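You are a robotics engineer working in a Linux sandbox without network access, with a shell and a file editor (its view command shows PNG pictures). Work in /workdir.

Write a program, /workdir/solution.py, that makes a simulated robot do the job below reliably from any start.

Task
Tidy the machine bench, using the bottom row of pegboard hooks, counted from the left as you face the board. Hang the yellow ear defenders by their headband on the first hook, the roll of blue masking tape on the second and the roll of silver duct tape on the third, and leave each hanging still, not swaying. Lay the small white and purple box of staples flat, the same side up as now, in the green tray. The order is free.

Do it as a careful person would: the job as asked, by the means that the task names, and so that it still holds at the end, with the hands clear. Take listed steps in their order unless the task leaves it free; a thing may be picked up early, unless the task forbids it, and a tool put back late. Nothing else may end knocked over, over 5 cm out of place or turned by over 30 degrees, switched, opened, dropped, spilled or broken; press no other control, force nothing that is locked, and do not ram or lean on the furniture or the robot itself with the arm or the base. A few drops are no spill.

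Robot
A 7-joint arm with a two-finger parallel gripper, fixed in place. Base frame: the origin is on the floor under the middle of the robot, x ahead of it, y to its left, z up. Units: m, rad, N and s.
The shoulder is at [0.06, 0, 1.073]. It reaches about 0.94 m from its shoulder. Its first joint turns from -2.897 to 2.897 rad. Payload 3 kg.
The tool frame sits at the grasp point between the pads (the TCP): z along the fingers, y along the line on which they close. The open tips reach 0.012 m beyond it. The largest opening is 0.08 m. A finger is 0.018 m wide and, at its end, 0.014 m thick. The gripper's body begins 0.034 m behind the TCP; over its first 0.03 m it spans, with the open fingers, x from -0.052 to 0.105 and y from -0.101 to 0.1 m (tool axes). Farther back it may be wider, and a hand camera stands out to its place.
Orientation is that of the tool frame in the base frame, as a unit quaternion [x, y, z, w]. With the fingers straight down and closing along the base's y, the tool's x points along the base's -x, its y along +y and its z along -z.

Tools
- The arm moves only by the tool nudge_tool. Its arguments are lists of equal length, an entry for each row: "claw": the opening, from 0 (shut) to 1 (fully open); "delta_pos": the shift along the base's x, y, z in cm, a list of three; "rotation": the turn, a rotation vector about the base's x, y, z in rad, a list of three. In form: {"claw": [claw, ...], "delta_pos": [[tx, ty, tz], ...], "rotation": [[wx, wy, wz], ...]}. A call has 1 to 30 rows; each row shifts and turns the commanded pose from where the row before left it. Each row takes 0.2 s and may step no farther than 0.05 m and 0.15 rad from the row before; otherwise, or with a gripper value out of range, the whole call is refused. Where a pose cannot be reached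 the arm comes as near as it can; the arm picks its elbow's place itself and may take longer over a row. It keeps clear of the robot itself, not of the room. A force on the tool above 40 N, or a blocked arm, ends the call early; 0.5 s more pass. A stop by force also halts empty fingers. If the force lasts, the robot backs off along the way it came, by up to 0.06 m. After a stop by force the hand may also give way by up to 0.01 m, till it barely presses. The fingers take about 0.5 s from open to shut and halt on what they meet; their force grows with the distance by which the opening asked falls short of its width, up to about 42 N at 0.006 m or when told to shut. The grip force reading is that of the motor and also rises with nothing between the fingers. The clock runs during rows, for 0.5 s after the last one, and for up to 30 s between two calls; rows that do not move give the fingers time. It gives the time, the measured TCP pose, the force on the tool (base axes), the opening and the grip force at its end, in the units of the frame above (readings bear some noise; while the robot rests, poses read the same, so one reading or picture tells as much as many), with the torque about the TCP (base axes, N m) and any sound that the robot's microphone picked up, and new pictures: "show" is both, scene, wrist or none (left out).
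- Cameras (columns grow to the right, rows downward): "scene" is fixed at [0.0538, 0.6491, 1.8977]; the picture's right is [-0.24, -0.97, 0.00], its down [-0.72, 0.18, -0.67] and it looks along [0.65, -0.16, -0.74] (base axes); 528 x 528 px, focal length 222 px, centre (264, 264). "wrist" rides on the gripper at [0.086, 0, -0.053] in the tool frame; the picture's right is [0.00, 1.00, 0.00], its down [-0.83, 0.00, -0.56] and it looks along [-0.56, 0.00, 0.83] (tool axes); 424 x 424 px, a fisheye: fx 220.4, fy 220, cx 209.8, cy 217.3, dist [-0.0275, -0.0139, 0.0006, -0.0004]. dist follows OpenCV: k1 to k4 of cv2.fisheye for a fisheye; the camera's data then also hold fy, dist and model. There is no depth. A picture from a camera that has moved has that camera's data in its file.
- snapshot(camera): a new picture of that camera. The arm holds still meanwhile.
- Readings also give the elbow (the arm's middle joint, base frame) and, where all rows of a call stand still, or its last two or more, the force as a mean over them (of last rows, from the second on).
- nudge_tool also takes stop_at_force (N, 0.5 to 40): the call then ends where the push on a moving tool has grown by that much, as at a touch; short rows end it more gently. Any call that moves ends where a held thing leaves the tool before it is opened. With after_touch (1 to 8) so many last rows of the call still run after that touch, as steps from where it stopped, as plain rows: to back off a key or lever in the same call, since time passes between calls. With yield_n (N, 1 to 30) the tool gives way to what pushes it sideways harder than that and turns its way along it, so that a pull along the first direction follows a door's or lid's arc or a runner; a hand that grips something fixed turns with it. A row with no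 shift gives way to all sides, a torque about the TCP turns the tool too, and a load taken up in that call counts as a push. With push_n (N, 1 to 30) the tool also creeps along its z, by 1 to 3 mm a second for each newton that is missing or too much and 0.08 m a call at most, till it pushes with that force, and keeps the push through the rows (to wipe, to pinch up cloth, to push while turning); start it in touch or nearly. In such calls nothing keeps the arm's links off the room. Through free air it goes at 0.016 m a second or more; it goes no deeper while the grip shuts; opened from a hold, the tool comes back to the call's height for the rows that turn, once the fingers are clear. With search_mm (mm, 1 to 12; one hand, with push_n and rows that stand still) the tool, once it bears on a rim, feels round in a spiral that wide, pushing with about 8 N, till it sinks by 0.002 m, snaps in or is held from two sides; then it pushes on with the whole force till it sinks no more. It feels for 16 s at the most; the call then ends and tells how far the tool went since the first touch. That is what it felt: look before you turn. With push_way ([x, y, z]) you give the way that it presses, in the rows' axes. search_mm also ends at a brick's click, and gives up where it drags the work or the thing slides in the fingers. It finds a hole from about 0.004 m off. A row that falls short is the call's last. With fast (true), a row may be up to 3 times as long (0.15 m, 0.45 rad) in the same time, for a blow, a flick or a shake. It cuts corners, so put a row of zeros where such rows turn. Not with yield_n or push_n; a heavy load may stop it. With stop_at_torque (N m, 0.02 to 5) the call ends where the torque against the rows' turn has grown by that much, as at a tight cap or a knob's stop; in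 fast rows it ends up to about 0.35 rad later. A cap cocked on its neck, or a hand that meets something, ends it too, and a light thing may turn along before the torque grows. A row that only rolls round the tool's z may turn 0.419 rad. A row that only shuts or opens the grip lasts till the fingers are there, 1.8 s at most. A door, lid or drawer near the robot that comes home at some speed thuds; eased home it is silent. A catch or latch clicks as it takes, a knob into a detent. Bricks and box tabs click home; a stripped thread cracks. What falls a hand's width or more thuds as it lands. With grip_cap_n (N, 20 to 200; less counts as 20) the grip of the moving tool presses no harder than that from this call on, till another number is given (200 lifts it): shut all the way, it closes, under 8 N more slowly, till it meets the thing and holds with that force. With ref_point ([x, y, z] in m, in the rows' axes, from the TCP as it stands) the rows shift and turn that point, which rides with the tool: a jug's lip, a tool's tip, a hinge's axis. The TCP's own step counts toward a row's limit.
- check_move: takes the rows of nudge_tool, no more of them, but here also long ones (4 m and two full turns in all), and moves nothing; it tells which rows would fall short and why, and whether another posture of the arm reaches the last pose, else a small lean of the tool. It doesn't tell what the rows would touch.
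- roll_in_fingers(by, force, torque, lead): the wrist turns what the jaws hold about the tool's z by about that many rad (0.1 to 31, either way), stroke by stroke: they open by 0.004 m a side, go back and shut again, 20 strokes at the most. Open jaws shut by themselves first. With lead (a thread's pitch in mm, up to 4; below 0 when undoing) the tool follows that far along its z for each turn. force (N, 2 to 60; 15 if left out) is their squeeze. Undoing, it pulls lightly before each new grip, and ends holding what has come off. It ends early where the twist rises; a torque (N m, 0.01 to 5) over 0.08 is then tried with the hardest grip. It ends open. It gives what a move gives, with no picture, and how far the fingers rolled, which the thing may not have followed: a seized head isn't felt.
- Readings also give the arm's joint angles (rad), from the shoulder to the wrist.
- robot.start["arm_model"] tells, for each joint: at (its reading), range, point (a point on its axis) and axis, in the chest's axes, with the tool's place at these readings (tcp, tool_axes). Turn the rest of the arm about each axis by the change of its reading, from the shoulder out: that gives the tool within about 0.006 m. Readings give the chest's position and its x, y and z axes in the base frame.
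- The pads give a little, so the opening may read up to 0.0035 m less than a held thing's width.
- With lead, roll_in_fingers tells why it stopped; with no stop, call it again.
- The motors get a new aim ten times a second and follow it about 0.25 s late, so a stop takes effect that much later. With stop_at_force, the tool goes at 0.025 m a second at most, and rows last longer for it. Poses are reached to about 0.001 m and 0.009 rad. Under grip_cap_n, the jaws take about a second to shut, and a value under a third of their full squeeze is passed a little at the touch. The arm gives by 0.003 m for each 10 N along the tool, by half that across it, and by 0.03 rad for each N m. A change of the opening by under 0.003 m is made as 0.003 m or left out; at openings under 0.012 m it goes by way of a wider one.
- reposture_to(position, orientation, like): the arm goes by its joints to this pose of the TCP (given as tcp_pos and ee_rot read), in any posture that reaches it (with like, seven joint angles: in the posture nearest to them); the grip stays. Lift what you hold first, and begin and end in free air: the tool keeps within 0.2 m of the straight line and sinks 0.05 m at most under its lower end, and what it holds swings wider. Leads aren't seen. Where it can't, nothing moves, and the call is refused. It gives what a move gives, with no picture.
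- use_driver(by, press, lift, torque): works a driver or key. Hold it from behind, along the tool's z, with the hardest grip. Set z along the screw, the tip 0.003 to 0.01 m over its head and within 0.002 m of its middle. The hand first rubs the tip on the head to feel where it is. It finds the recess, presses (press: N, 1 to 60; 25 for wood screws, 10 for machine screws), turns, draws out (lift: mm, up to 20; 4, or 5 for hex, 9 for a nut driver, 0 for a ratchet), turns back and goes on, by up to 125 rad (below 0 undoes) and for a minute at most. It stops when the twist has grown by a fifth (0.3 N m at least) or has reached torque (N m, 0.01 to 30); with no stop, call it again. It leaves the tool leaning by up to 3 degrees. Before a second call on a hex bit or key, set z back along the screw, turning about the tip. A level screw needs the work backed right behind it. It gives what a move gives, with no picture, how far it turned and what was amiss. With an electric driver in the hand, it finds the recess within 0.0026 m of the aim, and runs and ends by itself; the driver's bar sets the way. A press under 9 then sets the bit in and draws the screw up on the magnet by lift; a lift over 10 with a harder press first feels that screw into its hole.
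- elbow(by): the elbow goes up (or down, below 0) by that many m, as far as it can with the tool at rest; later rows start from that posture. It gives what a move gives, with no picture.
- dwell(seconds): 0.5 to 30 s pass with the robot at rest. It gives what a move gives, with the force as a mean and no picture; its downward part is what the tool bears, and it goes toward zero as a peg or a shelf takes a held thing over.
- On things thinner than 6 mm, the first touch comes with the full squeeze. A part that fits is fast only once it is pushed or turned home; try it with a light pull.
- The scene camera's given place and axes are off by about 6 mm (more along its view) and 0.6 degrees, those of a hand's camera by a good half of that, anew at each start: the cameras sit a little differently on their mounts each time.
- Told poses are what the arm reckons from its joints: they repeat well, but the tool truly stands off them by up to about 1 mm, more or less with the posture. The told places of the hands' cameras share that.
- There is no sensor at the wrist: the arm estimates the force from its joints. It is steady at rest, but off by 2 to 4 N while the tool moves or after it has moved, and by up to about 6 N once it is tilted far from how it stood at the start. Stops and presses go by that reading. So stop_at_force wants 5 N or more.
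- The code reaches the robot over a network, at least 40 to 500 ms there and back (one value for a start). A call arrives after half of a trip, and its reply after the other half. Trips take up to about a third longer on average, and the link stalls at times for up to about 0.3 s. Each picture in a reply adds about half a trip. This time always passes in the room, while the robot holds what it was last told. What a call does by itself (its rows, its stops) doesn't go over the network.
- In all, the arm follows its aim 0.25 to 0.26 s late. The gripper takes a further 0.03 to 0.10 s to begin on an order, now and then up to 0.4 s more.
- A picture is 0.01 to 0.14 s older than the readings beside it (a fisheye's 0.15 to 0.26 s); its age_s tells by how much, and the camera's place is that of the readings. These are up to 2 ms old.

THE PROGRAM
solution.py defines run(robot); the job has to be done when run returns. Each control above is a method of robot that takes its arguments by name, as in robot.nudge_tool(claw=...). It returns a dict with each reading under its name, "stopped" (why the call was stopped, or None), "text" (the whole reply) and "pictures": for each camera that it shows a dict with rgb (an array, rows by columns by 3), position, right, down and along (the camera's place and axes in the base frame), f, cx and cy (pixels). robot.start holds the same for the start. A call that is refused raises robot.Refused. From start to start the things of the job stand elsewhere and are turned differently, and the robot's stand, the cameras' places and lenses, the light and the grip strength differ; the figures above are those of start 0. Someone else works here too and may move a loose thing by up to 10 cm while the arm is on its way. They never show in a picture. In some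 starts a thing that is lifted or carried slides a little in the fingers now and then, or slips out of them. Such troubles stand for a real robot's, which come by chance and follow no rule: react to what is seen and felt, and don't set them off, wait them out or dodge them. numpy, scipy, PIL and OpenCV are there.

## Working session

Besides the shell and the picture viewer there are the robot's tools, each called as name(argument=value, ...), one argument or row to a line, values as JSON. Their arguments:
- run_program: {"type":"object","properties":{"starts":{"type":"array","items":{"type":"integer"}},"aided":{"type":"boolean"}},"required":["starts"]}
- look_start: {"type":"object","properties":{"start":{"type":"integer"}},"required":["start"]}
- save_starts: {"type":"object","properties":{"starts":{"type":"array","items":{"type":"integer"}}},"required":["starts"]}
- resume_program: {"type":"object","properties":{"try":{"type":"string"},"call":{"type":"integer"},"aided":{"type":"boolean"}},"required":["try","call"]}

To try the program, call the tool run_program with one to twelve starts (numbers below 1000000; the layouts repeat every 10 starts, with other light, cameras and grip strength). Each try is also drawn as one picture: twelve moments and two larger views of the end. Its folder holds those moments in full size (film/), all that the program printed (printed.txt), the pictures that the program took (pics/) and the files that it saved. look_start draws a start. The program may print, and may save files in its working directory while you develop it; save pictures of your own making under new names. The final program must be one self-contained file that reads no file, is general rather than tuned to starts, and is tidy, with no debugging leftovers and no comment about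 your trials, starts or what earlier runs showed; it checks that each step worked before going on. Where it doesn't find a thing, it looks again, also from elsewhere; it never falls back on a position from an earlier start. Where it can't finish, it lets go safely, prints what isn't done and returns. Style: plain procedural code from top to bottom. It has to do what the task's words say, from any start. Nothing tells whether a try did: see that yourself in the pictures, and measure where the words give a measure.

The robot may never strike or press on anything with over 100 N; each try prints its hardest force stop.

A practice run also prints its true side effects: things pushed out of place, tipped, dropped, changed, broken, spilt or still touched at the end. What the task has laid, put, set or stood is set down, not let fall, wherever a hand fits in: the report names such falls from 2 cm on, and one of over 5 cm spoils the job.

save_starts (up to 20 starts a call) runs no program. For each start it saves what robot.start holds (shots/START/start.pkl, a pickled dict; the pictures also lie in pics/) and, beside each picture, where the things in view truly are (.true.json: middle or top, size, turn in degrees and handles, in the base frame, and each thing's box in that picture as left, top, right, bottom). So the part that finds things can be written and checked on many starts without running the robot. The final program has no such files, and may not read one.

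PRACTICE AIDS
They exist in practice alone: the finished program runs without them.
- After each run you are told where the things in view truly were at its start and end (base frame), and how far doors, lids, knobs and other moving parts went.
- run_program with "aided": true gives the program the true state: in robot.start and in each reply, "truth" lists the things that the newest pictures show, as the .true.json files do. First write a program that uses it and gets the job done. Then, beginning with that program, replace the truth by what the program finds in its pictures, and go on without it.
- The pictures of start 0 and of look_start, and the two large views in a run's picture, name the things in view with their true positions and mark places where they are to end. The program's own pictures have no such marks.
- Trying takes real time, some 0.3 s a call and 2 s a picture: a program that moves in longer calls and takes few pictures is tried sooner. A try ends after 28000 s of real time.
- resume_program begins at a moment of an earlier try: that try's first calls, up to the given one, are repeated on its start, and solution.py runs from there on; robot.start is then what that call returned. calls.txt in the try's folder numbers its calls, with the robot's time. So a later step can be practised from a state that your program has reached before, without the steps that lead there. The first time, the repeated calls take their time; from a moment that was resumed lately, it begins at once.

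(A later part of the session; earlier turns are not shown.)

View /workdir/runs/013_start2/film.png

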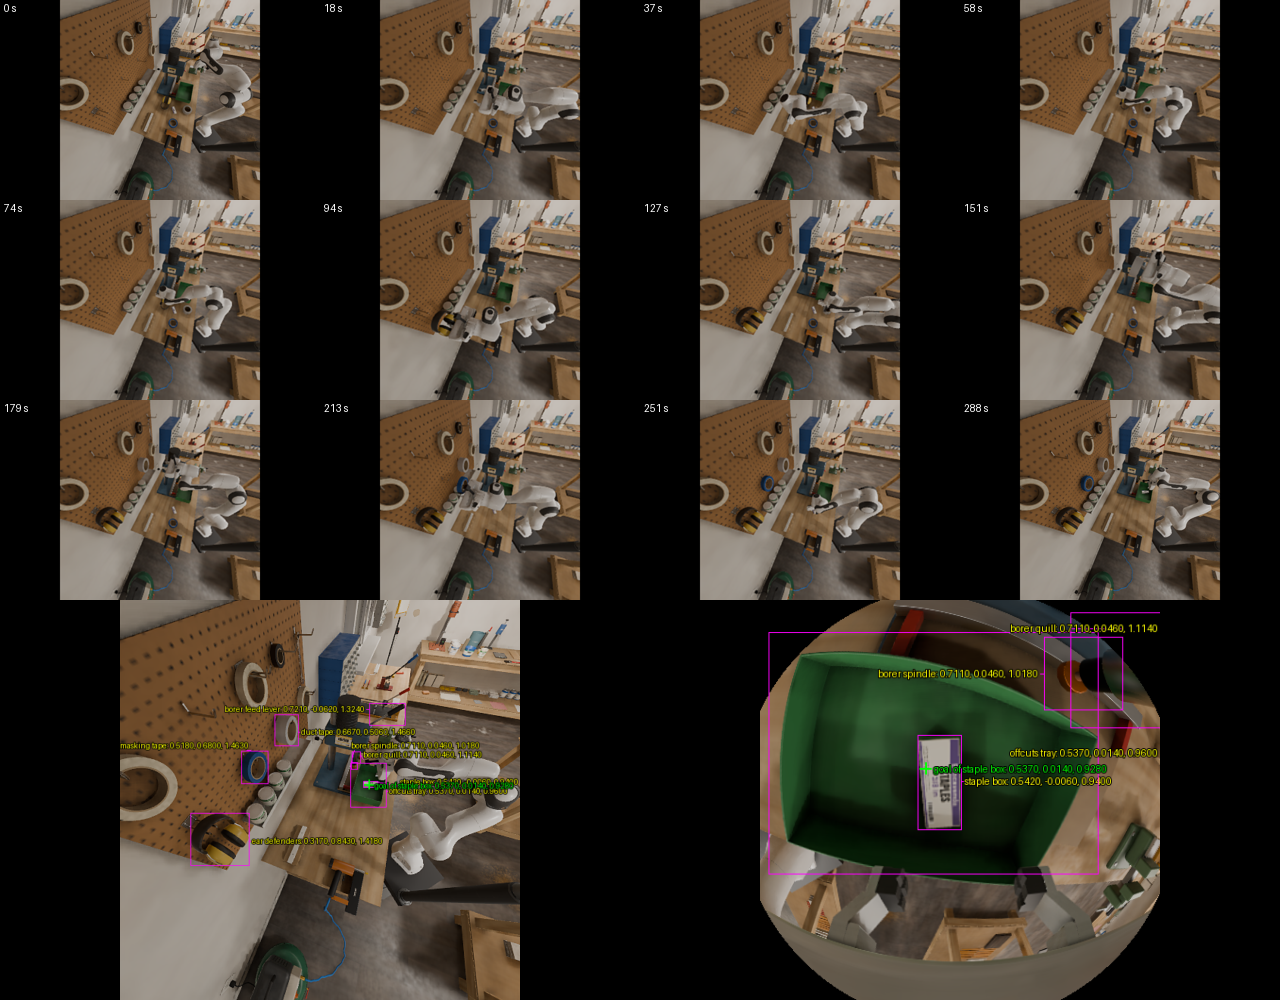

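```bash
cd /workdir/dev; wc -l src/*; cat src/10_head.py src/15_shapes.py src/20_arm.py
```

```text
   96 src/10_head.py
   46 src/15_shapes.py
  193 src/20_arm.py
   83 src/30_cam.py
  188 src/40_board.py
  165 src/50_find.py
  186 src/60_work.py
   32 src/90_run.py
  989 total
"""Tidy the machine bench: hang three things on the pegboard, lay the staple box in the tray.

Poses are 4 x 4 matrices in the room frame, which is set up from the pegboard as the wrist camera
finds it: the origin lies on the floor under the board's left edge, x points into the wall, y to the
left and z up. The state of the work is passed round as `s`.
"""
from types import SimpleNamespace

import cv2
import numpy as np
from scipy.optimize import least_squares
from scipy.spatial.transform import Rotation

X, Y, Z = np.eye(3)
inv = np.linalg.inv

BENCH_TOP = 0.88
BORER_TABLE = 0.925
HOLE_PITCH = 0.0254
# What stands round the pegboard and has to be kept clear of: x, y and z ranges.
FURNITURE = np.array([
    [[0.0, 1.0], [-3.0, 2.0], [0.0, 3.0]],            # wall
    [[-0.105, 0.0], [-0.74, -0.17], [1.29, 1.326]],   # shelf
    [[-0.093, 0.0], [-0.50, -0.17], [1.29, 1.364]],   # jars on the shelf
    [[-0.09, 0.0], [-0.9, 0.0], [1.6, 1.8]],          # upper row of hooks
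    [[-0.09, 0.0], [-0.88, -0.74], [1.40, 1.6]],      # hooks further right
    [[-0.58, -0.10], [-1.12, -0.70], [0.0, 0.925]],   # borer: base and table
    [[-0.38, -0.28], [-1.12, -0.74], [0.0, 0.975]],   # borer: fence
    [[-0.37, -0.13], [-0.95, -0.87], [0.0, 1.2]],     # borer: column and spindle
    [[-0.41, -0.11], [-0.985, -0.84], [1.15, 1.29]],  # borer: head
    [[-0.30, -0.12], [-0.985, -0.84], [1.2, 1.45]],   # borer: motor
    [[-0.54, -0.30], [-1.02, -0.97], [1.22, 1.42]],   # borer: feed lever
    [[-0.52, -0.362], [-0.243, -0.178], [0.0, 0.928]],  # nailer: body
    [[-0.52, -0.362], [-0.229, -0.192], [0.0, 0.941]],  # nailer: top of the body
    [[-0.60, -0.415], [-0.232, 0.02], [0.0, 0.93]],   # nailer: handle and magazine
    [[-0.21, -0.11], [-0.378, -0.125], [0.0, 0.899]],  # offcut
    [[-0.173, -0.135], [-0.378, -0.125], [0.0, 0.913]],  # moulding on the offcut
])
# On the way from place to place the hand also stays above the loose things and out of the hook row.
NO_THROUGHWAY = np.vstack([FURNITURE, [[[-0.8, 0.0], [-1.2, 0.1], [0.0, 1.0]],
                                       [[-0.1, 0.0], [-0.9, 0.0], [1.3, 1.6]]]])

EAR, BLUE, DUCT, BOX, TRAY = "ear defenders", "masking tape", "duct tape", "staple box", "tray"
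OPENING = {EAR: 0.062, BLUE: 0.042, DUCT: 0.042, BOX: 0.055}  # of the fingers, to go round the grip
GRIP_WIDTH = {EAR: 0.050, BLUE: 0.018, DUCT: 0.019, BOX: 0.039}
# How far from the board, and how far under its hook's bar, a thing's origin is to hang.
SEAT = {EAR: (0.053, 0.130), BLUE: (0.031, 0.038), DUCT: (0.046, 0.038)}


# ---------------------------------------------------------------- geometry

def shift(*place):
    pose = np.eye(4)
    pose[:3, 3] = np.hstack(place)
    return pose


def turn(axis, angle=1.0):
    pose = np.eye(4)
    pose[:3, :3] = cv2.Rodrigues(np.asarray(axis, float) * angle)[0]
    return pose


def frame(x_axis, y_axis, z_axis):
    pose = np.eye(4)
    pose[:3, :3] = np.column_stack([x_axis, y_axis, z_axis])
    return pose


def moved(pose, points):
    return np.asarray(points) @ pose[:3, :3].T + pose[:3, 3]


def turn_between(start, end):
    return Rotation.from_matrix(end[:3, :3] @ start[:3, :3].T).as_rotvec()


def distance(one, other):
    return np.linalg.norm(one[:3, 3] - other[:3, 3])


def box_gaps(boxes, points):
    """The distance of each point (rows) from each box (columns); below zero inside it."""
    beyond = np.maximum(boxes[:, :, 0] - points[:, None], points[:, None] - boxes[:, :, 1])
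    return np.linalg.norm(np.maximum(beyond, 0), axis=2) + np.minimum(beyond.max(axis=2), 0)


def grid(xs, ys, zs):
    return np.stack(np.meshgrid(xs, ys, zs, indexing="ij"), -1).reshape(-1, 3).astype(float)


def hand_pose(place, pitch=0.0, heading=0.0, roll=0.0):
    """Fingers down and camera towards the robot; then rolled, pitched forward and turned left."""
    return shift(place) @ turn(Z, heading) @ turn(Y, -pitch) @ frame(-X, Y, -Z) @ turn(Z, roll)


# ---------------------------------------------------------------- the things

def band(colour, inner, outer, width, start=0.0, end=2 * np.pi, middle=0.0):
    """Convex pieces that make up a ring, or a part of one, round the z axis."""
    angles = np.linspace(start, end, 21)
    return [(colour, np.array([(radius * np.cos(angle), middle + radius * np.sin(angle), z)
                               for angle in angles[i:i + 2] for radius in (inner, outer)
                               for z in (-width / 2, width / 2)])) for i in range(20)]


def cup(colour, side, sections):
    angles = np.linspace(0, 2 * np.pi, 20, endpoint=False)
    return [(colour, np.array([(side * x, 0.049 * size * np.cos(angle), 0.041 * size * np.sin(angle))
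                               for x, size in sections for angle in angles]))]


def brick(colour, length, width, height):
    half = np.array([length, width, height]) / 2
    points = grid(*(np.linspace(-size, size, 2 + int(size / 0.006)) for size in half))
    return [(colour, points[np.isclose(np.abs(points), half)[:, :2].any(axis=1)])]


def shape(pieces, rest, turns):
    """A thing made of convex pieces: how it rests on the floor and how many headings look different."""
    colours, corners = zip(*pieces)
    return SimpleNamespace(colours=colours, points=np.vstack(corners), rest=rest, turns=turns,
                           cuts=np.cumsum([len(piece) for piece in corners])[:-1],
                           middles=np.array([piece.mean(axis=0) for piece in corners]))


# z is up as a thing lies. The ear defenders' origin is between the cups, with y towards the headband.
SHAPES = {
    BLUE: shape(band("blue", 0.041, 0.056, 0.025) + band("any", 0.038, 0.041, 0.025),
                shift(0, 0, BENCH_TOP + 0.0125), 1),
    DUCT: shape(band("grey", 0.041, 0.0575, 0.048) + band("any", 0.038, 0.041, 0.048),
                shift(0, 0, BENCH_TOP + 0.024), 1),
    EAR: shape(band("black", 0.048, 0.057, 0.028, -0.35, np.pi + 0.35, 0.083)
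               + [piece for side in (-1, 1) for piece in
                  cup("black", side, ((0.012, 0.88), (0.017, 0.98), (0.027, 0.98)))
                  + cup("yellow", side, ((0.027, 1.0), (0.045, 0.92), (0.056, 0.72), (0.06, 0.45)))],
               shift(0, 0, BENCH_TOP + 0.041) @ turn(X, -0.2), 36),
    BOX: shape(brick("white", 0.1, 0.04, 0.025), shift(0, 0, BENCH_TOP + 0.0125), 18),
    TRAY: shape(brick("green", 0.2, 0.3, 0.07), shift(0, 0, BORER_TABLE + 0.035), 18),
}


# ---------------------------------------------------------------- the arm and its clearance

def arm_chain(s, joints):
    """The tool's pose, and a point on the axis and the axis of each joint."""
    model = s.robot.start["arm_model"]
    link = s.base @ shift(s.robot.start["chest position"]) @ frame(*s.robot.start["chest axes"])
    points, axes = [], []
    for angle, at, point, axis in zip(joints, model["at"], model["point"], model["axis"]):
        points.append(moved(link, point))
        axes.append(link[:3, :3] @ axis)
        joint = turn(axis, angle - at)
        joint[:3, 3] = point - joint[:3, :3] @ point
        link = link @ joint
    return link @ shift(model["tcp"]) @ frame(*model["tool_axes"]), np.array(points), np.array(axes)


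def solve_arm(s, target, seed):
    """Joint angles for a tool pose, near the seed and with the elbow up; None if out of reach."""
    low, high = (np.array(s.robot.start["arm_model"]["range"]) + [0.08, -0.08]).T
    low[3] = 0.55  # the elbow is straight at a little less than this
    joints = np.array(seed, float)
    for step in range(60):
        tool, points, axes = arm_chain(s, joints)
        error = np.r_[target[:3, 3] - tool[:3, 3], 0.3 * turn_between(tool, target)]
        jacobian = np.r_[np.cross(axes, tool[:3, 3] - points).T, 0.3 * axes.T]
        outside = np.clip(joints, low, high) - joints
        stiffness = 1.0 * (outside != 0)
        upright = np.array([0, 0, 2e-5, 0, 4e-6, 0, 0])
        change = np.linalg.solve(jacobian.T @ jacobian + np.diag(stiffness + upright + 2e-4),
                                 jacobian.T @ error + stiffness * outside - upright * joints)
        if np.abs(change).max() < 2e-3 and step:
            break
        joints += change * min(1.0, 0.35 / np.abs(change).max(initial=1e-9))
    return joints if np.linalg.norm(error) < 0.002 and np.abs(outside).max() < 0.02 else None


def awkwardness(s, joints):
    low, high = np.array(s.robot.start["arm_model"]["range"]).T
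    near_limit = np.maximum(0, 0.45 - np.minimum(joints - low, high - joints)).sum()
    return 0.5 * abs(joints[2]) + 0.3 * abs(joints[4]) + 3 * near_limit + 2 * max(0, joints[4] - 1)


def posture_for(s, *way):
    """The cost and the joint angles of the best posture at the first pose for going on through the others."""
    place = moved(inv(s.base), way[-1][:3, 3])
    best = (np.inf, None)
    for wrist in (-2.9, -1.3, 0.3, 1.7):
        bend = 1.4 if way[-1][2, 2] < -0.5 else 0.2
        joints, cost = [np.arctan2(place[1], place[0]), 0.1, 0, 1.7, 0, bend, wrist], 0
        for target in way[::-1]:
            joints = solve_arm(s, target, joints)
            if joints is None or s.knows_room and arm_gap(s, joints) < 0.003:
                break
            cost = max(cost, awkwardness(s, joints))
        else:
            best = (cost, joints) if cost < best[0] else best
    return best


def finger_points(opening):
    """Corners of the two fingers in the tool frame: tip, slanting part and root of each."""
    outlines = [[(0, 0.012), (0.014, 0.012), (0, -0.009), (0.015, -0.009)],
                [(0, -0.009), (0.015, -0.009), (0.012, -0.027), (0.026, -0.025)],
                [(0.012, -0.027), (0.026, -0.025), (0.011, -0.036), (0.026, -0.036)]]
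    return np.array([[(x, side * (opening / 2 + y), z) for y, z in outline for x in (-0.009, 0.009)]
                     for side in (-1, 1) for outline in outlines])


def hand_boxes(opening):
    """Boxes round the fingertips, the fingers' roots, the palm and the camera, in the tool frame."""
    tips, roots = opening / 2 + 0.015, opening / 2 + 0.026
    return np.array([[[-0.009, 0.009], [-tips, tips], [-0.012, 0.012]],
                     [[-0.011, 0.011], [-roots, roots], [-0.034, -0.012]],
                     [[-0.024, 0.024], [-0.101, 0.101], [-0.05, -0.034]],
                     [[-0.032, 0.032], [-0.101, 0.101], [-0.1, -0.05]],
                     [[-0.052, 0.105], [-0.028, 0.028], [-0.1, -0.04]]])


def hand_points(opening):
    return np.vstack([grid(*(np.linspace(low, high, 2 + int((high - low) / 0.02)) for low, high in box))
                      for box in hand_boxes(opening)])


def arm_gap(s, joints):
    """The least distance of the wrist and forearm from the furniture."""
    tool, points, axes = arm_chain(s, joints)
    elbow, wrist = points[3], points[5]
    balls = [(moved(tool, (0, 0, z)), 0.05) for z in (-0.10, -0.15, -0.20, -0.25)]
    balls += [(wrist + axes[5] * 0.085 - axes[4] * back, 0.055) for back in (0, 0.1)]
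    balls += [(wrist + (elbow - wrist) * share, 0.07) for share in (0, 0.25, 0.5, 0.75, 1)]
    centres, radii = map(np.array, zip(*balls))
    return (box_gaps(FURNITURE, centres) - radii[:, None]).min()


def travel_gap(s, start, end):
    """The least clearance on the way between two postures; what is held counts as part of the hand."""
    outline = hand_points(0.08)
    if s.held:
        outline = np.vstack([outline, moved(s.in_hand, SHAPES[s.held].points[::5])])
    gaps = []
    for joints in np.linspace(start, end, 4 + int(6 * np.abs(end - start).max())):
        points = moved(arm_chain(s, joints)[0], outline)
        gaps.append(min(arm_gap(s, joints), box_gaps(NO_THROUGHWAY, points).min()))
    return np.min(gaps) - min(gaps[0] - 0.005, gaps[-1] - 0.005, 0.03)


# ---------------------------------------------------------------- moving

def tool_pose(s, reply=None):
    reply = reply or s.reply
    return s.base @ shift(reply["tcp_pos"]) @ turn(Rotation.from_quat(reply["ee_rot"]).as_rotvec())


def rows_through(s, targets, step):
    """Rows for nudge_tool that lead in straight lines through the poses."""
    start, shifts, turns = inv(s.base) @ tool_pose(s), [], []
    for target in targets:
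        end = inv(s.base) @ target
        way, twist = end[:3, 3] - start[:3, 3], turn_between(start, end)
        count = 1 + int(max(np.linalg.norm(way) / step, np.linalg.norm(twist) / min(0.13, 4 * step)))
        shifts += [list(100 * way / count)] * count
        turns += [list(twist / count)] * count
        start = end
    return shifts, turns


def nudge(s, shifts, turns, **options):
    claw = [s.opening / 0.08] * len(shifts)
    s.reply = s.robot.nudge_tool(claw=claw, delta_pos=shifts, rotation=turns, **options)
    TRACE(s, "nudge")
    check_hold(s)
    return s.reply["stopped"] is None


def check_hold(s):
    if s.held and s.reply["width"] < 0.6 * GRIP_WIDTH[s.held]:
        name, s.held = s.held, None
        raise RuntimeError(f"the {name} slipped out of the fingers")


def glide(s, *targets, step=0.035, touch=None):
    """Move the tool in straight lines. False if it was stopped, e.g. by a push of `touch` newtons."""
    shifts, turns = rows_through(s, targets, step)
    options = {"stop_at_force": touch} if touch else {}
    return all(nudge(s, shifts[i:i + 30], turns[i:i + 30], **options) for i in range(0, len(shifts), 30))


def set_fingers(s, opening):
    s.opening = opening
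    nudge(s, [[0, 0, 0]] * 3, [[0, 0, 0]] * 3)


def reposture(s, joints, target):
    """Go by the joints to a tool pose. If the arm refuses, lead the tool along that way in rows."""
    goal = inv(s.base) @ target
    way = [arm_chain(s, q)[0] for q in np.linspace(s.reply["joint angles"], joints, 13)[1:-1]] + [target]
    for first in (0, 4, 8):
        try:
            s.reply = s.robot.reposture_to(position=list(goal[:3, 3]), like=list(joints),
                                           orientation=list(Rotation.from_matrix(goal[:3, :3]).as_quat()))
            TRACE(s, f"reposture {np.round(joints, 2).tolist()}")
            break
        except s.robot.Refused:
            DEBUG("reposture refused")
            if not glide(s, *way[first:first + 4]):
                break
    check_hold(s)
    if s.reply["stopped"]:
        raise RuntimeError(f"the arm was stopped on its way: {s.reply['stopped']}")


def tucked(joints):
    """The same wrist and heading, with the arm drawn in above the bench."""
    return np.array([joints[0] + joints[2] * np.cos(joints[1]), -0.55, 0, 2.05, *joints[4:]])


def travel(s, target, *onward):
    """Go through free air to a tool pose, in a posture from which the onward poses are in reach."""
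    _, joints = posture_for(s, target, *onward)
    if joints is None:
        raise RuntimeError("a pose is out of reach")
    start = np.array(s.reply["joint angles"])
    routes = [[], [tucked((start + joints) / 2)], [tucked(start)], [tucked(joints)],
              [tucked(start), tucked(joints)]]
    for route in routes:
        stops = [start, *route, joints]
        if all(travel_gap(s, a, b) >= 0 for a, b in zip(stops, stops[1:])):
            break
    for stop in route:
        reposture(s, stop, arm_chain(s, stop)[0])
    reposture(s, joints, target)
```

```bash
cd /workdir/dev; cat src/30_cam.py src/40_board.py
```

```text
# ---------------------------------------------------------------- pictures

def look(s):
    """A new wrist picture, taken once the arm has settled."""
    nudge(s, [[0, 0, 0]], [[0, 0, 0]], show="wrist")
    return wrist_view(s, s.reply)


def wrist_view(s, reply):
    picture = reply["pictures"]["wrist"]
    told = shift(picture["position"]) @ frame(picture["right"], picture["down"], picture["along"])
    return SimpleNamespace(rgb=picture["rgb"], lens=picture, told=told, reply=reply, colours=None)


def camera_pose(s, view):
    return s.base @ view.told @ s.mount


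def lens_spread(lens, angle):
    return np.polyval([*np.asarray(lens["dist"])[::-1], 1.0], np.minimum(angle, 1.4) ** 2)


def project(s, view, points):
    """Pixels at which points appear in the fisheye picture."""
    local, lens = moved(inv(camera_pose(s, view)), points), view.lens
    sideways = np.hypot(local[..., 0], local[..., 1]) + 1e-9
    angle = np.arctan2(sideways, local[..., 2])
    scale = angle * lens_spread(lens, angle) / sideways
    return local[..., :2] * scale[..., None] * [lens["f"], lens["fy"]] + [lens["cx"], lens["cy"]]


def lens_rays(lens, pixels):
    """Unit rays through pixels, in the camera's axes."""
    flat = (pixels - [lens["cx"], lens["cy"]]) / [lens["f"], lens["fy"]]
    angle = radius = np.linalg.norm(flat, axis=-1) + 1e-9
    for _ in range(8):
        angle = radius / lens_spread(lens, angle)
    return np.concatenate([flat * (np.sin(angle) / radius)[..., None], np.cos(angle)[..., None]], -1)


def on_plane(s, view, pixels, axis, level):
    """Where the rays through pixels meet the plane on which the given coordinate is `level`."""
    camera = camera_pose(s, view)
    rays = lens_rays(view.lens, pixels) @ camera[:3, :3].T
    return camera[:3, 3] + rays * ((level - camera[axis, 3]) / rays[..., axis])[..., None]


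def sample(image, pixels):
    """An image's values at an array of pixels; zero outside."""
    pixels = np.float32(pixels)
    flat = pixels if pixels.ndim == 3 else pixels.reshape(1, -1, 2)
    values = cv2.remap(image, flat, None, cv2.INTER_LINEAR)
    return values.reshape(pixels.shape[:-1] + image.shape[2:])


def blur(image, sigma):
    return cv2.GaussianBlur(np.float32(image), (0, 0), sigma)


def open_view(s, view):
    """1 where the picture shows the room, 0 on the dark rim, the palm and the fingers."""
    height, width = view.rgb.shape[:2]
    rays = lens_rays(view.lens, np.stack(np.meshgrid(np.arange(width), np.arange(height)), -1))
    tool = tool_pose(s, view.reply)
    camera = inv(tool) @ camera_pose(s, view)
    along = rays @ camera[:3, :3].T
    past_palm = along[..., 2] * (camera[0, 3] - 0.024) > along[..., 0] * (camera[2, 3] + 0.032)
    mask = np.uint8(past_palm & (blur(view.rgb.max(axis=2), 1.5) > 7) & (rays[..., 2] > np.cos(1.12)))
    for part in project(s, view, moved(tool, finger_points(view.reply["width"]))):
        cv2.fillConvexPoly(mask, cv2.convexHull(np.int32(part)), 0)
    return np.float32(cv2.erode(mask, np.ones((7, 7), np.uint8)))


def tints(s, rgb, sigma=0.8):
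    """Red over green, green over blue, and brightness: logarithms, all zero for the palm's white."""
    red, green, blue = np.moveaxis(np.log((blur(rgb, sigma) + 2) / s.white), -1, 0).astype(np.float32)
    return red - green, green - blue, (red + green + blue) / 3


def ramp(values, zero, one):
    return np.clip((values - zero) / (one - zero), 0, 1)


# ---------------------------------------------------------------- the pegboard and its hooks

def board_brown(s, rgb, sigma):
    warm, yellow, light = tints(s, rgb, sigma)
    return (warm > 0.2) & (yellow > 0.25) & (warm > 0.45 * yellow) & (light > -2.5)


def dark_spots(rgb, usable, size):
    """Centres of the dark spots of about the given radius in pixels."""
    red = rgb[..., 0] + 1.0
    depth = blur(red, size) / blur(red, 3.5 * size)
    window = np.ones((2 * int(2.5 * size) + 1,) * 2, np.uint8)
    rows, columns = np.nonzero((depth == cv2.erode(depth, window)) & (depth < 0.95) & usable)
    inside = (np.minimum(rows, columns) > 0) & (rows < red.shape[0] - 1) & (columns < red.shape[1] - 1)
    rows, columns = rows[inside], columns[inside]
    offsets = []
    for down, right in ((0, 1), (1, 0)):
        before, after = depth[rows - down, columns - right], depth[rows + down, columns + right]
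        offsets.append((before - after) / (2 * (before + after - 2 * depth[rows, columns]) + 1e-9))
    return np.column_stack([columns + offsets[0], rows + offsets[1]])


def board_plane(s, view):
    """The upright plane on which the holes in a picture form the pegboard's grid, or None."""
    camera = camera_pose(s, view)
    holes = dark_spots(view.rgb, board_brown(s, view.rgb, 3) & (open_view(s, view) > 0), 1.0)
    rays = lens_rays(view.lens, holes) @ camera[:3, :3].T
    rays = rays[rays[:, 2] > -0.4]
    if len(rays) < 60:
        return None
    rays = rays[::1 + len(rays) // 400]
    depths = 0.3 * 1.004 ** np.arange(270)
    best = (0, 0, 0)
    for heading in np.arctan2(*rays.mean(axis=0)[1::-1]) + np.arange(-1.2, 1.2, 0.01):
        ahead, left, up = moved(turn(Z, -heading), rays).T
        phases = np.float32(2 * np.pi / HOLE_PITCH * depths[:, None, None]
                            * np.array([left, up]) / np.maximum(ahead, 0.1))
        agreement = np.hypot(np.cos(phases).mean(axis=2), np.sin(phases).mean(axis=2)).min(axis=1)
        best = max(best, (agreement.max(), heading, depths[agreement.argmax()]))
    agreement, heading, depth = best
    DEBUG("board_plane", len(rays), np.round(best, 3))
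    if agreement < 0.3:
        return None
    return shift(camera[0, 3], camera[1, 3], 0) @ turn(Z, heading) @ shift(depth, 0, 0)


def board_sheet(s, view, ys, zs, out=0.0):
    """The picture laid flat on the board (rows go down it), and where that is in open view."""
    pixels = project(s, view, grid([-out], ys, zs).reshape(len(ys), len(zs), 3).transpose(1, 0, 2))
    return sample(np.float32(view.rgb), pixels), sample(open_view(s, view), pixels) > 0.99


def board_edge(s, view):
    """The y of the board's left edge."""
    ys = np.arange(0.8, -1.0, -0.002)
    sheet, seen = board_sheet(s, view, ys, np.arange(1.7, 1.2, -0.002))
    brown = cv2.morphologyEx(np.uint8(seen & board_brown(s, sheet, 1)), cv2.MORPH_OPEN, np.ones((5, 5)))
    _, labels, sizes, _ = cv2.connectedComponentsWithStats(brown)
    board = labels == 1 + np.argmax(sizes[1:, cv2.CC_STAT_AREA])
    return ys[np.argmax(board.sum(axis=0) > 40)]


def steel(s, view):
    """How much each pixel looks like bare steel in front of the brown board."""
    blue = np.log(blur(view.rgb[..., 2], 0.6) + 2)
    grey = blue - np.log(blur(view.rgb[..., 0], 0.6) + 2)
    seen = open_view(s, view)
    board = (seen > 0) & board_brown(s, view.rgb, 1)
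    lead = [layer - blur(layer * board, 8) / (blur(board, 8) + 1e-6) for layer in (grey, blue)]
    return np.float32(ramp(lead[0], 0.05, 0.6) * ramp(lead[1], -0.35, 0.25) * seen)


def hook_row(s, view):
    """Points on the strip of board between the shelf and the upper hooks, and the steel seen there."""
    points = 0.001 * grid([-2], range(-30, -700, -1), range(1450, 1570)).reshape(670, 120, 3)
    return points, sample(steel(s, view), project(s, view, points))


def hook_plate(s, view):
    """The pixel at which the first hook's broad plate appears."""
    points, metal = hook_row(s, view)
    return project(s, view, points.reshape(-1, 3)[np.argmax(blur(metal, 8))])


def calibrate(s, views):
    """Fit the board's plane and the camera's seat on the hand to the holes seen from several sides.

    The hook's plate in the first two pictures settles which hole is which; then all holes have to lie
    on one grid. Returns the y and z of a hole, or None if the pictures do not agree.
    """
    base, sights = s.base, []
    plates = [(view, hook_plate(s, view)) for view in views[:2]]
    for view in views:
        _, y, z = camera_pose(s, view)[:3, 3]
        ys, zs = y + np.arange(0.3, -0.3, -0.001), z + np.arange(0.25, -0.25, -0.001)
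        sheet, seen = board_sheet(s, view, ys, zs)
        usable = cv2.erode(np.uint8(seen & board_brown(s, sheet, 5)), np.ones((13, 13), np.uint8))
        spots = dark_spots(sheet, usable > 0, 2.5)
        points = np.column_stack([0 * spots[:, 0], [ys[0], zs[0]] - 0.001 * spots])
        sights.append((view, project(s, view, points)))

    def waves(change):
        s.base = shift(0.003 * change[0], 0, 0) @ turn(Z, 0.01 * change[1]) @ base
        s.mount = shift(0.003 * change[2:5]) @ turn(0.006 * change[5:8])
        return [np.exp(2j * np.pi / HOLE_PITCH * on_plane(s, view, pixels, 0, 0)[:, 1:])
                for view, pixels in sights]

    def plate_gap():
        return np.subtract(*[on_plane(s, view, pixel, 0, -0.002) for view, pixel in plates])

    def misfit(change, one_grid):
        seen = [np.vstack(waves(change))] if one_grid else waves(change)
        off_grid = np.vstack([np.angle(wave / wave.mean(axis=0)) for wave in seen]).ravel() / 0.2
        return np.r_[np.arcsinh(np.arcsinh(off_grid)), plate_gap() * (0 if one_grid else 3000), 3 * change[2:]]

    change = np.zeros(8)
    for one_grid in (False, True):
        change = least_squares(misfit, change, args=(one_grid,), max_nfev=25).x
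        DEBUG("calibrate", change.round(2), [np.round(np.angle(w.mean(axis=0)/np.vstack(waves(change)).mean(axis=0))*4.04,1).tolist() for w in waves(change)], plate_gap().round(4))
    agreement = np.vstack(waves(change)).mean(axis=0)
    if np.abs(agreement).min() < 0.6 or np.abs(plate_gap()).max() > 0.008:
        return None
    return np.angle(agreement) * HOLE_PITCH / (2 * np.pi)


def hook_roots(s, views, hole):
    """Where the tops of the first three hooks' bars leave the board, from the left; None if not seen."""
    rows = [hook_row(s, view) for view in views]
    points, shanks = rows[0][0], np.mean([metal for _, metal in rows], axis=0)
    shanks = cv2.GaussianBlur(shanks, (0, 0), sigmaX=5, sigmaY=1.5)
    found = []
    for _ in range(3):
        column, row = np.unravel_index(np.argmax(shanks), shanks.shape)
        if shanks[column, row] < 0.15:
            return None
        near = np.s_[max(0, column - 30):column + 31, max(0, row - 20):row + 21]
        weight = np.maximum(shanks[near] - 0.5 * shanks[column, row], 0)[..., None]
        found.append((points[near] * weight).sum(axis=(0, 1)) / weight.sum())
        shanks[max(0, column - 80):column + 81] = 0
    DEBUG("shanks", np.array(found)[:, 1:].ravel(), shanks.max())
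    _, ys, zs = np.array(found).T
    ys = hole[0] + HOLE_PITCH * np.round((np.sort(ys)[::-1] - hole[0]) / HOLE_PITCH)
    return [np.array([0, y, zs.mean() - 0.007]) for y in ys] if np.ptp(zs) < 0.008 else None


def find_board(s):
    """Look round for the pegboard and set up the room frame. Returns a picture that faces it."""
    shoulder = arm_chain(s, s.reply["joint angles"])[1][0] * [1, 1, 0]

    def look_out(heading):
        target = hand_pose(shoulder + moved(turn(Z, heading), (0.42, 0, 1.42)), 0.9, heading)
        reposture(s, posture_for(s, target)[1], target)
        return look(s)

    here = tool_pose(s)
    inward = shoulder - here[:3, 3] * [1, 1, 0]
    glide(s, shift(inward * (1 - 0.36 / np.linalg.norm(inward)) + 0.04 * Z) @ here)
    for heading in (0.3, 0.9, -0.3, -0.9, 1.5, -1.5):
        plane = board_plane(s, look_out(heading))
        if plane is not None:
            view = look_out(np.arctan2(plane[1, 0], plane[0, 0]))
            plane = board_plane(s, view)
        if plane is not None:
            s.base = inv(plane) @ s.base
            s.base = shift(0, -board_edge(s, view), 0) @ s.base
            s.knows_room = True
            return view
    raise RuntimeError("the pegboard was not found")


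def find_hooks(s):
    """Find the pegboard, calibrate the wrist camera on it and measure the hooks."""
    facing = find_board(s)
    for left, out in ((0, 0), (0.05, 0.04), (-0.05, 0.02)):
        views = []
        for x, y, pitch, heading, roll in ((-0.30, -0.38, 1.0, 0, 0), (-0.27, -0.30, 1.65, 0, np.pi),
                                           (-0.20, -0.22, 1.65, 0.35, np.pi), (-0.20, -0.47, 1.65, -0.3, np.pi)):
            travel(s, hand_pose((x - out, y + left, 1.47), pitch, heading, roll))
            views.append(look(s))
        hole = calibrate(s, views + [facing])
        roots = None if hole is None else hook_roots(s, views, hole)
        if roots:
            back = shift(0, -0.075 - roots[0][1], 0)
            s.base = back @ s.base
            return {name: moved(back, root) for name, root in zip((EAR, BLUE, DUCT), roots)}
    raise RuntimeError("the hooks were not found")
```

```bash
cd /workdir/dev; cat src/50_find.py
```

```text
# ---------------------------------------------------------------- finding the things

def colours(s, view):
    """For each colour: how well each pixel shows it, and how much better than the pixels round it."""
    if view.colours is None:
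        warm, yellow, light = tints(s, view.rgb)
        brown = warm + yellow + 0.25 * np.minimum(light, 0)
        grey = ramp(brown, 0.30, 0.08) * ramp(light, -1.4, -0.9) * ramp(warm, -0.2, -0.08)
        shown = {
            "blue": ramp(warm, 0, -0.25) * ramp(yellow, 0.05, -0.2),
            "green": ramp(warm, 0, -0.2) * ramp(yellow, 0.05, 0.25),
            "yellow": ramp(yellow - 1.6 * warm + 0.08 * np.minimum(light + 0.3, 0), 0.04, 0.18) * ramp(warm, 0, 0.05),
            "black": ramp(light, -0.7, -1.2) * ramp(brown, 0.4, 0.15) * ramp(warm, -0.2, -0.08),
            "purple": ramp(yellow - warm, -0.08, -0.2) * ramp(warm, -0.1, 0),
            "grey": grey, "white": grey, "any": 0 * grey}
        seen = view.seen = open_view(s, view)
        around = blur(seen, 12) + 1e-6
        view.colours = {name: (np.float32(layer * seen), np.float32((layer - blur(layer * seen, 12) / around) * seen))
                        for name, layer in shown.items()}
    return view.colours


def paint(thing, pixels, depths, size):
    """A mask for each of a thing's colours, from the pixels of its corners; near pieces cover far ones."""
    names = sorted(set(thing.colours))
    labels = np.zeros(size, np.uint8)
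    pieces = np.split(np.int32(16 * np.clip(pixels, -2000, 2000)), thing.cuts)
    for i in np.argsort(-depths):
        cv2.fillConvexPoly(labels, cv2.convexHull(pieces[i]), 1 + names.index(thing.colours[i]), shift=4)
    return {name: np.uint8(labels == 1 + i) for i, name in enumerate(names) if name != "any"}


def masks(s, view, name, pose):
    """Where a thing in this pose would show its colours in a picture."""
    thing = SHAPES[name]
    depths = np.linalg.norm(moved(pose, thing.middles) - camera_pose(s, view)[:3, 3], axis=1)
    return paint(thing, project(s, view, moved(pose, thing.points)), depths, view.rgb.shape[:2])


def halo(mask, width):
    return cv2.dilate(mask, cv2.getStructuringElement(cv2.MORPH_ELLIPSE, (2 * width + 1,) * 2)) - mask


def likeness(s, views, name, pose):
    """From 0 to 1: do the pictures show the thing's colours inside its outline, and not round it?"""
    sums = {}
    for view in views:
        shown = colours(s, view)
        for colour, mask in masks(s, view, name, pose).items():
            rim = halo(mask, 8)
            sums[colour] = sums.get(colour, 1e-6) + np.array(
                [(layer * part).sum() for part in (mask, rim) for layer in (shown[colour][0], view.seen)]
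                + [(shown["purple"][0] * mask).sum()])
    scores = [inside / max(area, 250) - 0.7 * outside / rim for inside, area, outside, rim, _ in sums.values()]
    if name == BOX:
        return scores[0] * ramp(sums["white"][4] / sums["white"][1], 0.005, 0.04)
    return np.mean(scores)


def refine(s, views, name, pose, freedoms, step=0.006):
    """Shift (freedoms 0 to 2) and turn (3 to 5) a thing's pose until its outline fits the pictures."""
    def fit(trial):
        return sum(cv2.mean(colours(s, view)[colour][1], mask)[0] * cv2.countNonZero(mask)
                   for view in views for colour, mask in masks(s, view, name, trial).items())

    best = fit(pose)
    for _ in range(30):
        before = best
        for freedom in freedoms:
            for change in np.eye(6)[freedom] * [[step], [-step]]:
                trial = shift(pose[:3, 3] + change[:3]) @ turn(change[3:] / 0.06) @ shift(-pose[:3, 3]) @ pose
                score = fit(trial)
                if score > best:
                    best, pose = score, trial
                    break
        step /= 2 if best == before else 1
        if step < 0.0003:
            break
    return pose


def guesses(s, views, name, rest):
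    """The likeliest poses of a thing that rests on a level, by matching its plan with the pictures."""
    thing, cell = SHAPES[name], 0.004
    xs, ys = np.arange(-0.76, 0.02, cell), np.arange(-1.04, 0.04, cell)
    levels = {}
    for colour in set(thing.colours) - {"any"}:
        height = moved(rest, thing.middles[np.array(thing.colours) == colour])[:, 2].mean()
        pixels = [project(s, view, grid(xs, ys, [height]).reshape(len(xs), len(ys), 3)) for view in views]
        shown = sum(sample(colours(s, view)[colour][0], at) for view, at in zip(views, pixels))
        levels[colour] = shown / np.maximum(sum(sample(view.seen, at) for view, at in zip(views, pixels)), 1)
    half = int(np.linalg.norm(thing.points, axis=1).max() / cell) + 6
    found = []
    for heading in np.arange(thing.turns) * np.pi / 18:
        pose = turn(Z, heading) @ rest
        plan = paint(thing, moved(pose, thing.points)[:, 1::-1] / cell + half,
                     -moved(pose, thing.middles)[:, 2], (2 * half + 1,) * 2)
        match = sum(cv2.filter2D(levels[colour], -1, mask / mask.sum() - halo(mask, 4) / halo(mask, 4).sum(),
                                 borderType=cv2.BORDER_CONSTANT) for colour, mask in plan.items())
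        for _ in range(5):
            i, j = np.unravel_index(np.argmax(match), match.shape)
            found.append((match[i, j], shift(xs[i], ys[j], 0) @ pose))
            match[max(0, i - 12):i + 13, max(0, j - 12):j + 13] = -1
    kept = []
    for score, pose in sorted(found, key=lambda guess: -guess[0]):
        if score > 0.1 and all(distance(pose, other) > 0.05 or name == EAR and pose[:3, 1] @ other[:3, 1] < 0.5
                               for other in kept):
            kept.append(pose)
    return sorted(kept[:12], key=lambda pose: -likeness(s, views, name, pose))[:3]


def locate(s, views, name, rest, hunch=None):
    """The pose in which the pictures show a thing lying, or None. A hunch is tried before a search."""
    best = (0.45, None)
    for search in (False, True):
        for pose in guesses(s, views, name, rest) if search else [] if hunch is None else [hunch]:
            pose = refine(s, views, name, pose, (0, 1, 5) if SHAPES[name].turns > 1 else (0, 1))
            score = likeness(s, views, name, pose)
            DEBUG("  locate", name, search, pose[:2, 3], round(np.arctan2(pose[1, 0], pose[0, 0]), 2), round(score, 2))
            if score > 0.7:
                return pose
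            if score > best[0] + 0.03:
                best = (score, pose)
    return best[1]


def survey(s, wanted):
    """Look over the bench, from other places too if need be, and note where the loose things lie."""
    for spots in ([(-0.46, -0.56, 1.17), (-0.46, -0.30, 1.17), (-0.26, -0.27, 1.17), (-0.26, -0.53, 1.17)],
                  [(-0.24, -0.40, 1.12), (-0.38, -0.64, 1.2), (-0.54, -0.66, 1.2), (-0.52, -0.42, 1.15),
                   (-0.36, -0.2, 1.15)]):
        views = []
        for spot in spots:
            travel(s, hand_pose(spot, -0.28))
            views.append(look(s))
        found = {name: locate(s, views, name, SHAPES[name].rest) for name in [*s.to_do, TRAY]}
        s.places = {name: pose for name, pose in found.items() if pose is not None}
        if all(name in s.places for name in wanted):
            return


def look_again(s, name):
    """Bring the things' places up to date from a new picture. Tells how far the named thing has moved."""
    view, before = look(s), s.places[name]
    for other, old in list(s.places.items()):
        new = locate(s, [view], other, SHAPES[other].rest, old)
        if other == name and new is None:
            del s.places[name]
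            raise RuntimeError(f"lost sight of the {name}")
        if other == name or new is not None and likeness(s, [view], other, new) > 0.7:
            s.places[other] = new
    return np.abs(moved(s.places[name] - before, SHAPES[name].points)).max()


def check_in_hand(s):
    """Measure how the held thing sits in the fingers now. Tells how far it has slid since it was taken."""
    view, tool = look(s), tool_pose(s)
    start = tool @ s.in_hand
    pose = refine(s, [view], s.held, start, range(6), step=0.004)
    scores = [likeness(s, [view], s.held, trial) for trial in (start, pose)]
    DEBUG("  in hand", s.held, np.round(scores, 2), "shift", pose[:3, 3] - start[:3, 3], "turn", turn_between(start, pose))
    if scores[1] > 0.4:
        s.in_hand = inv(tool) @ pose
```

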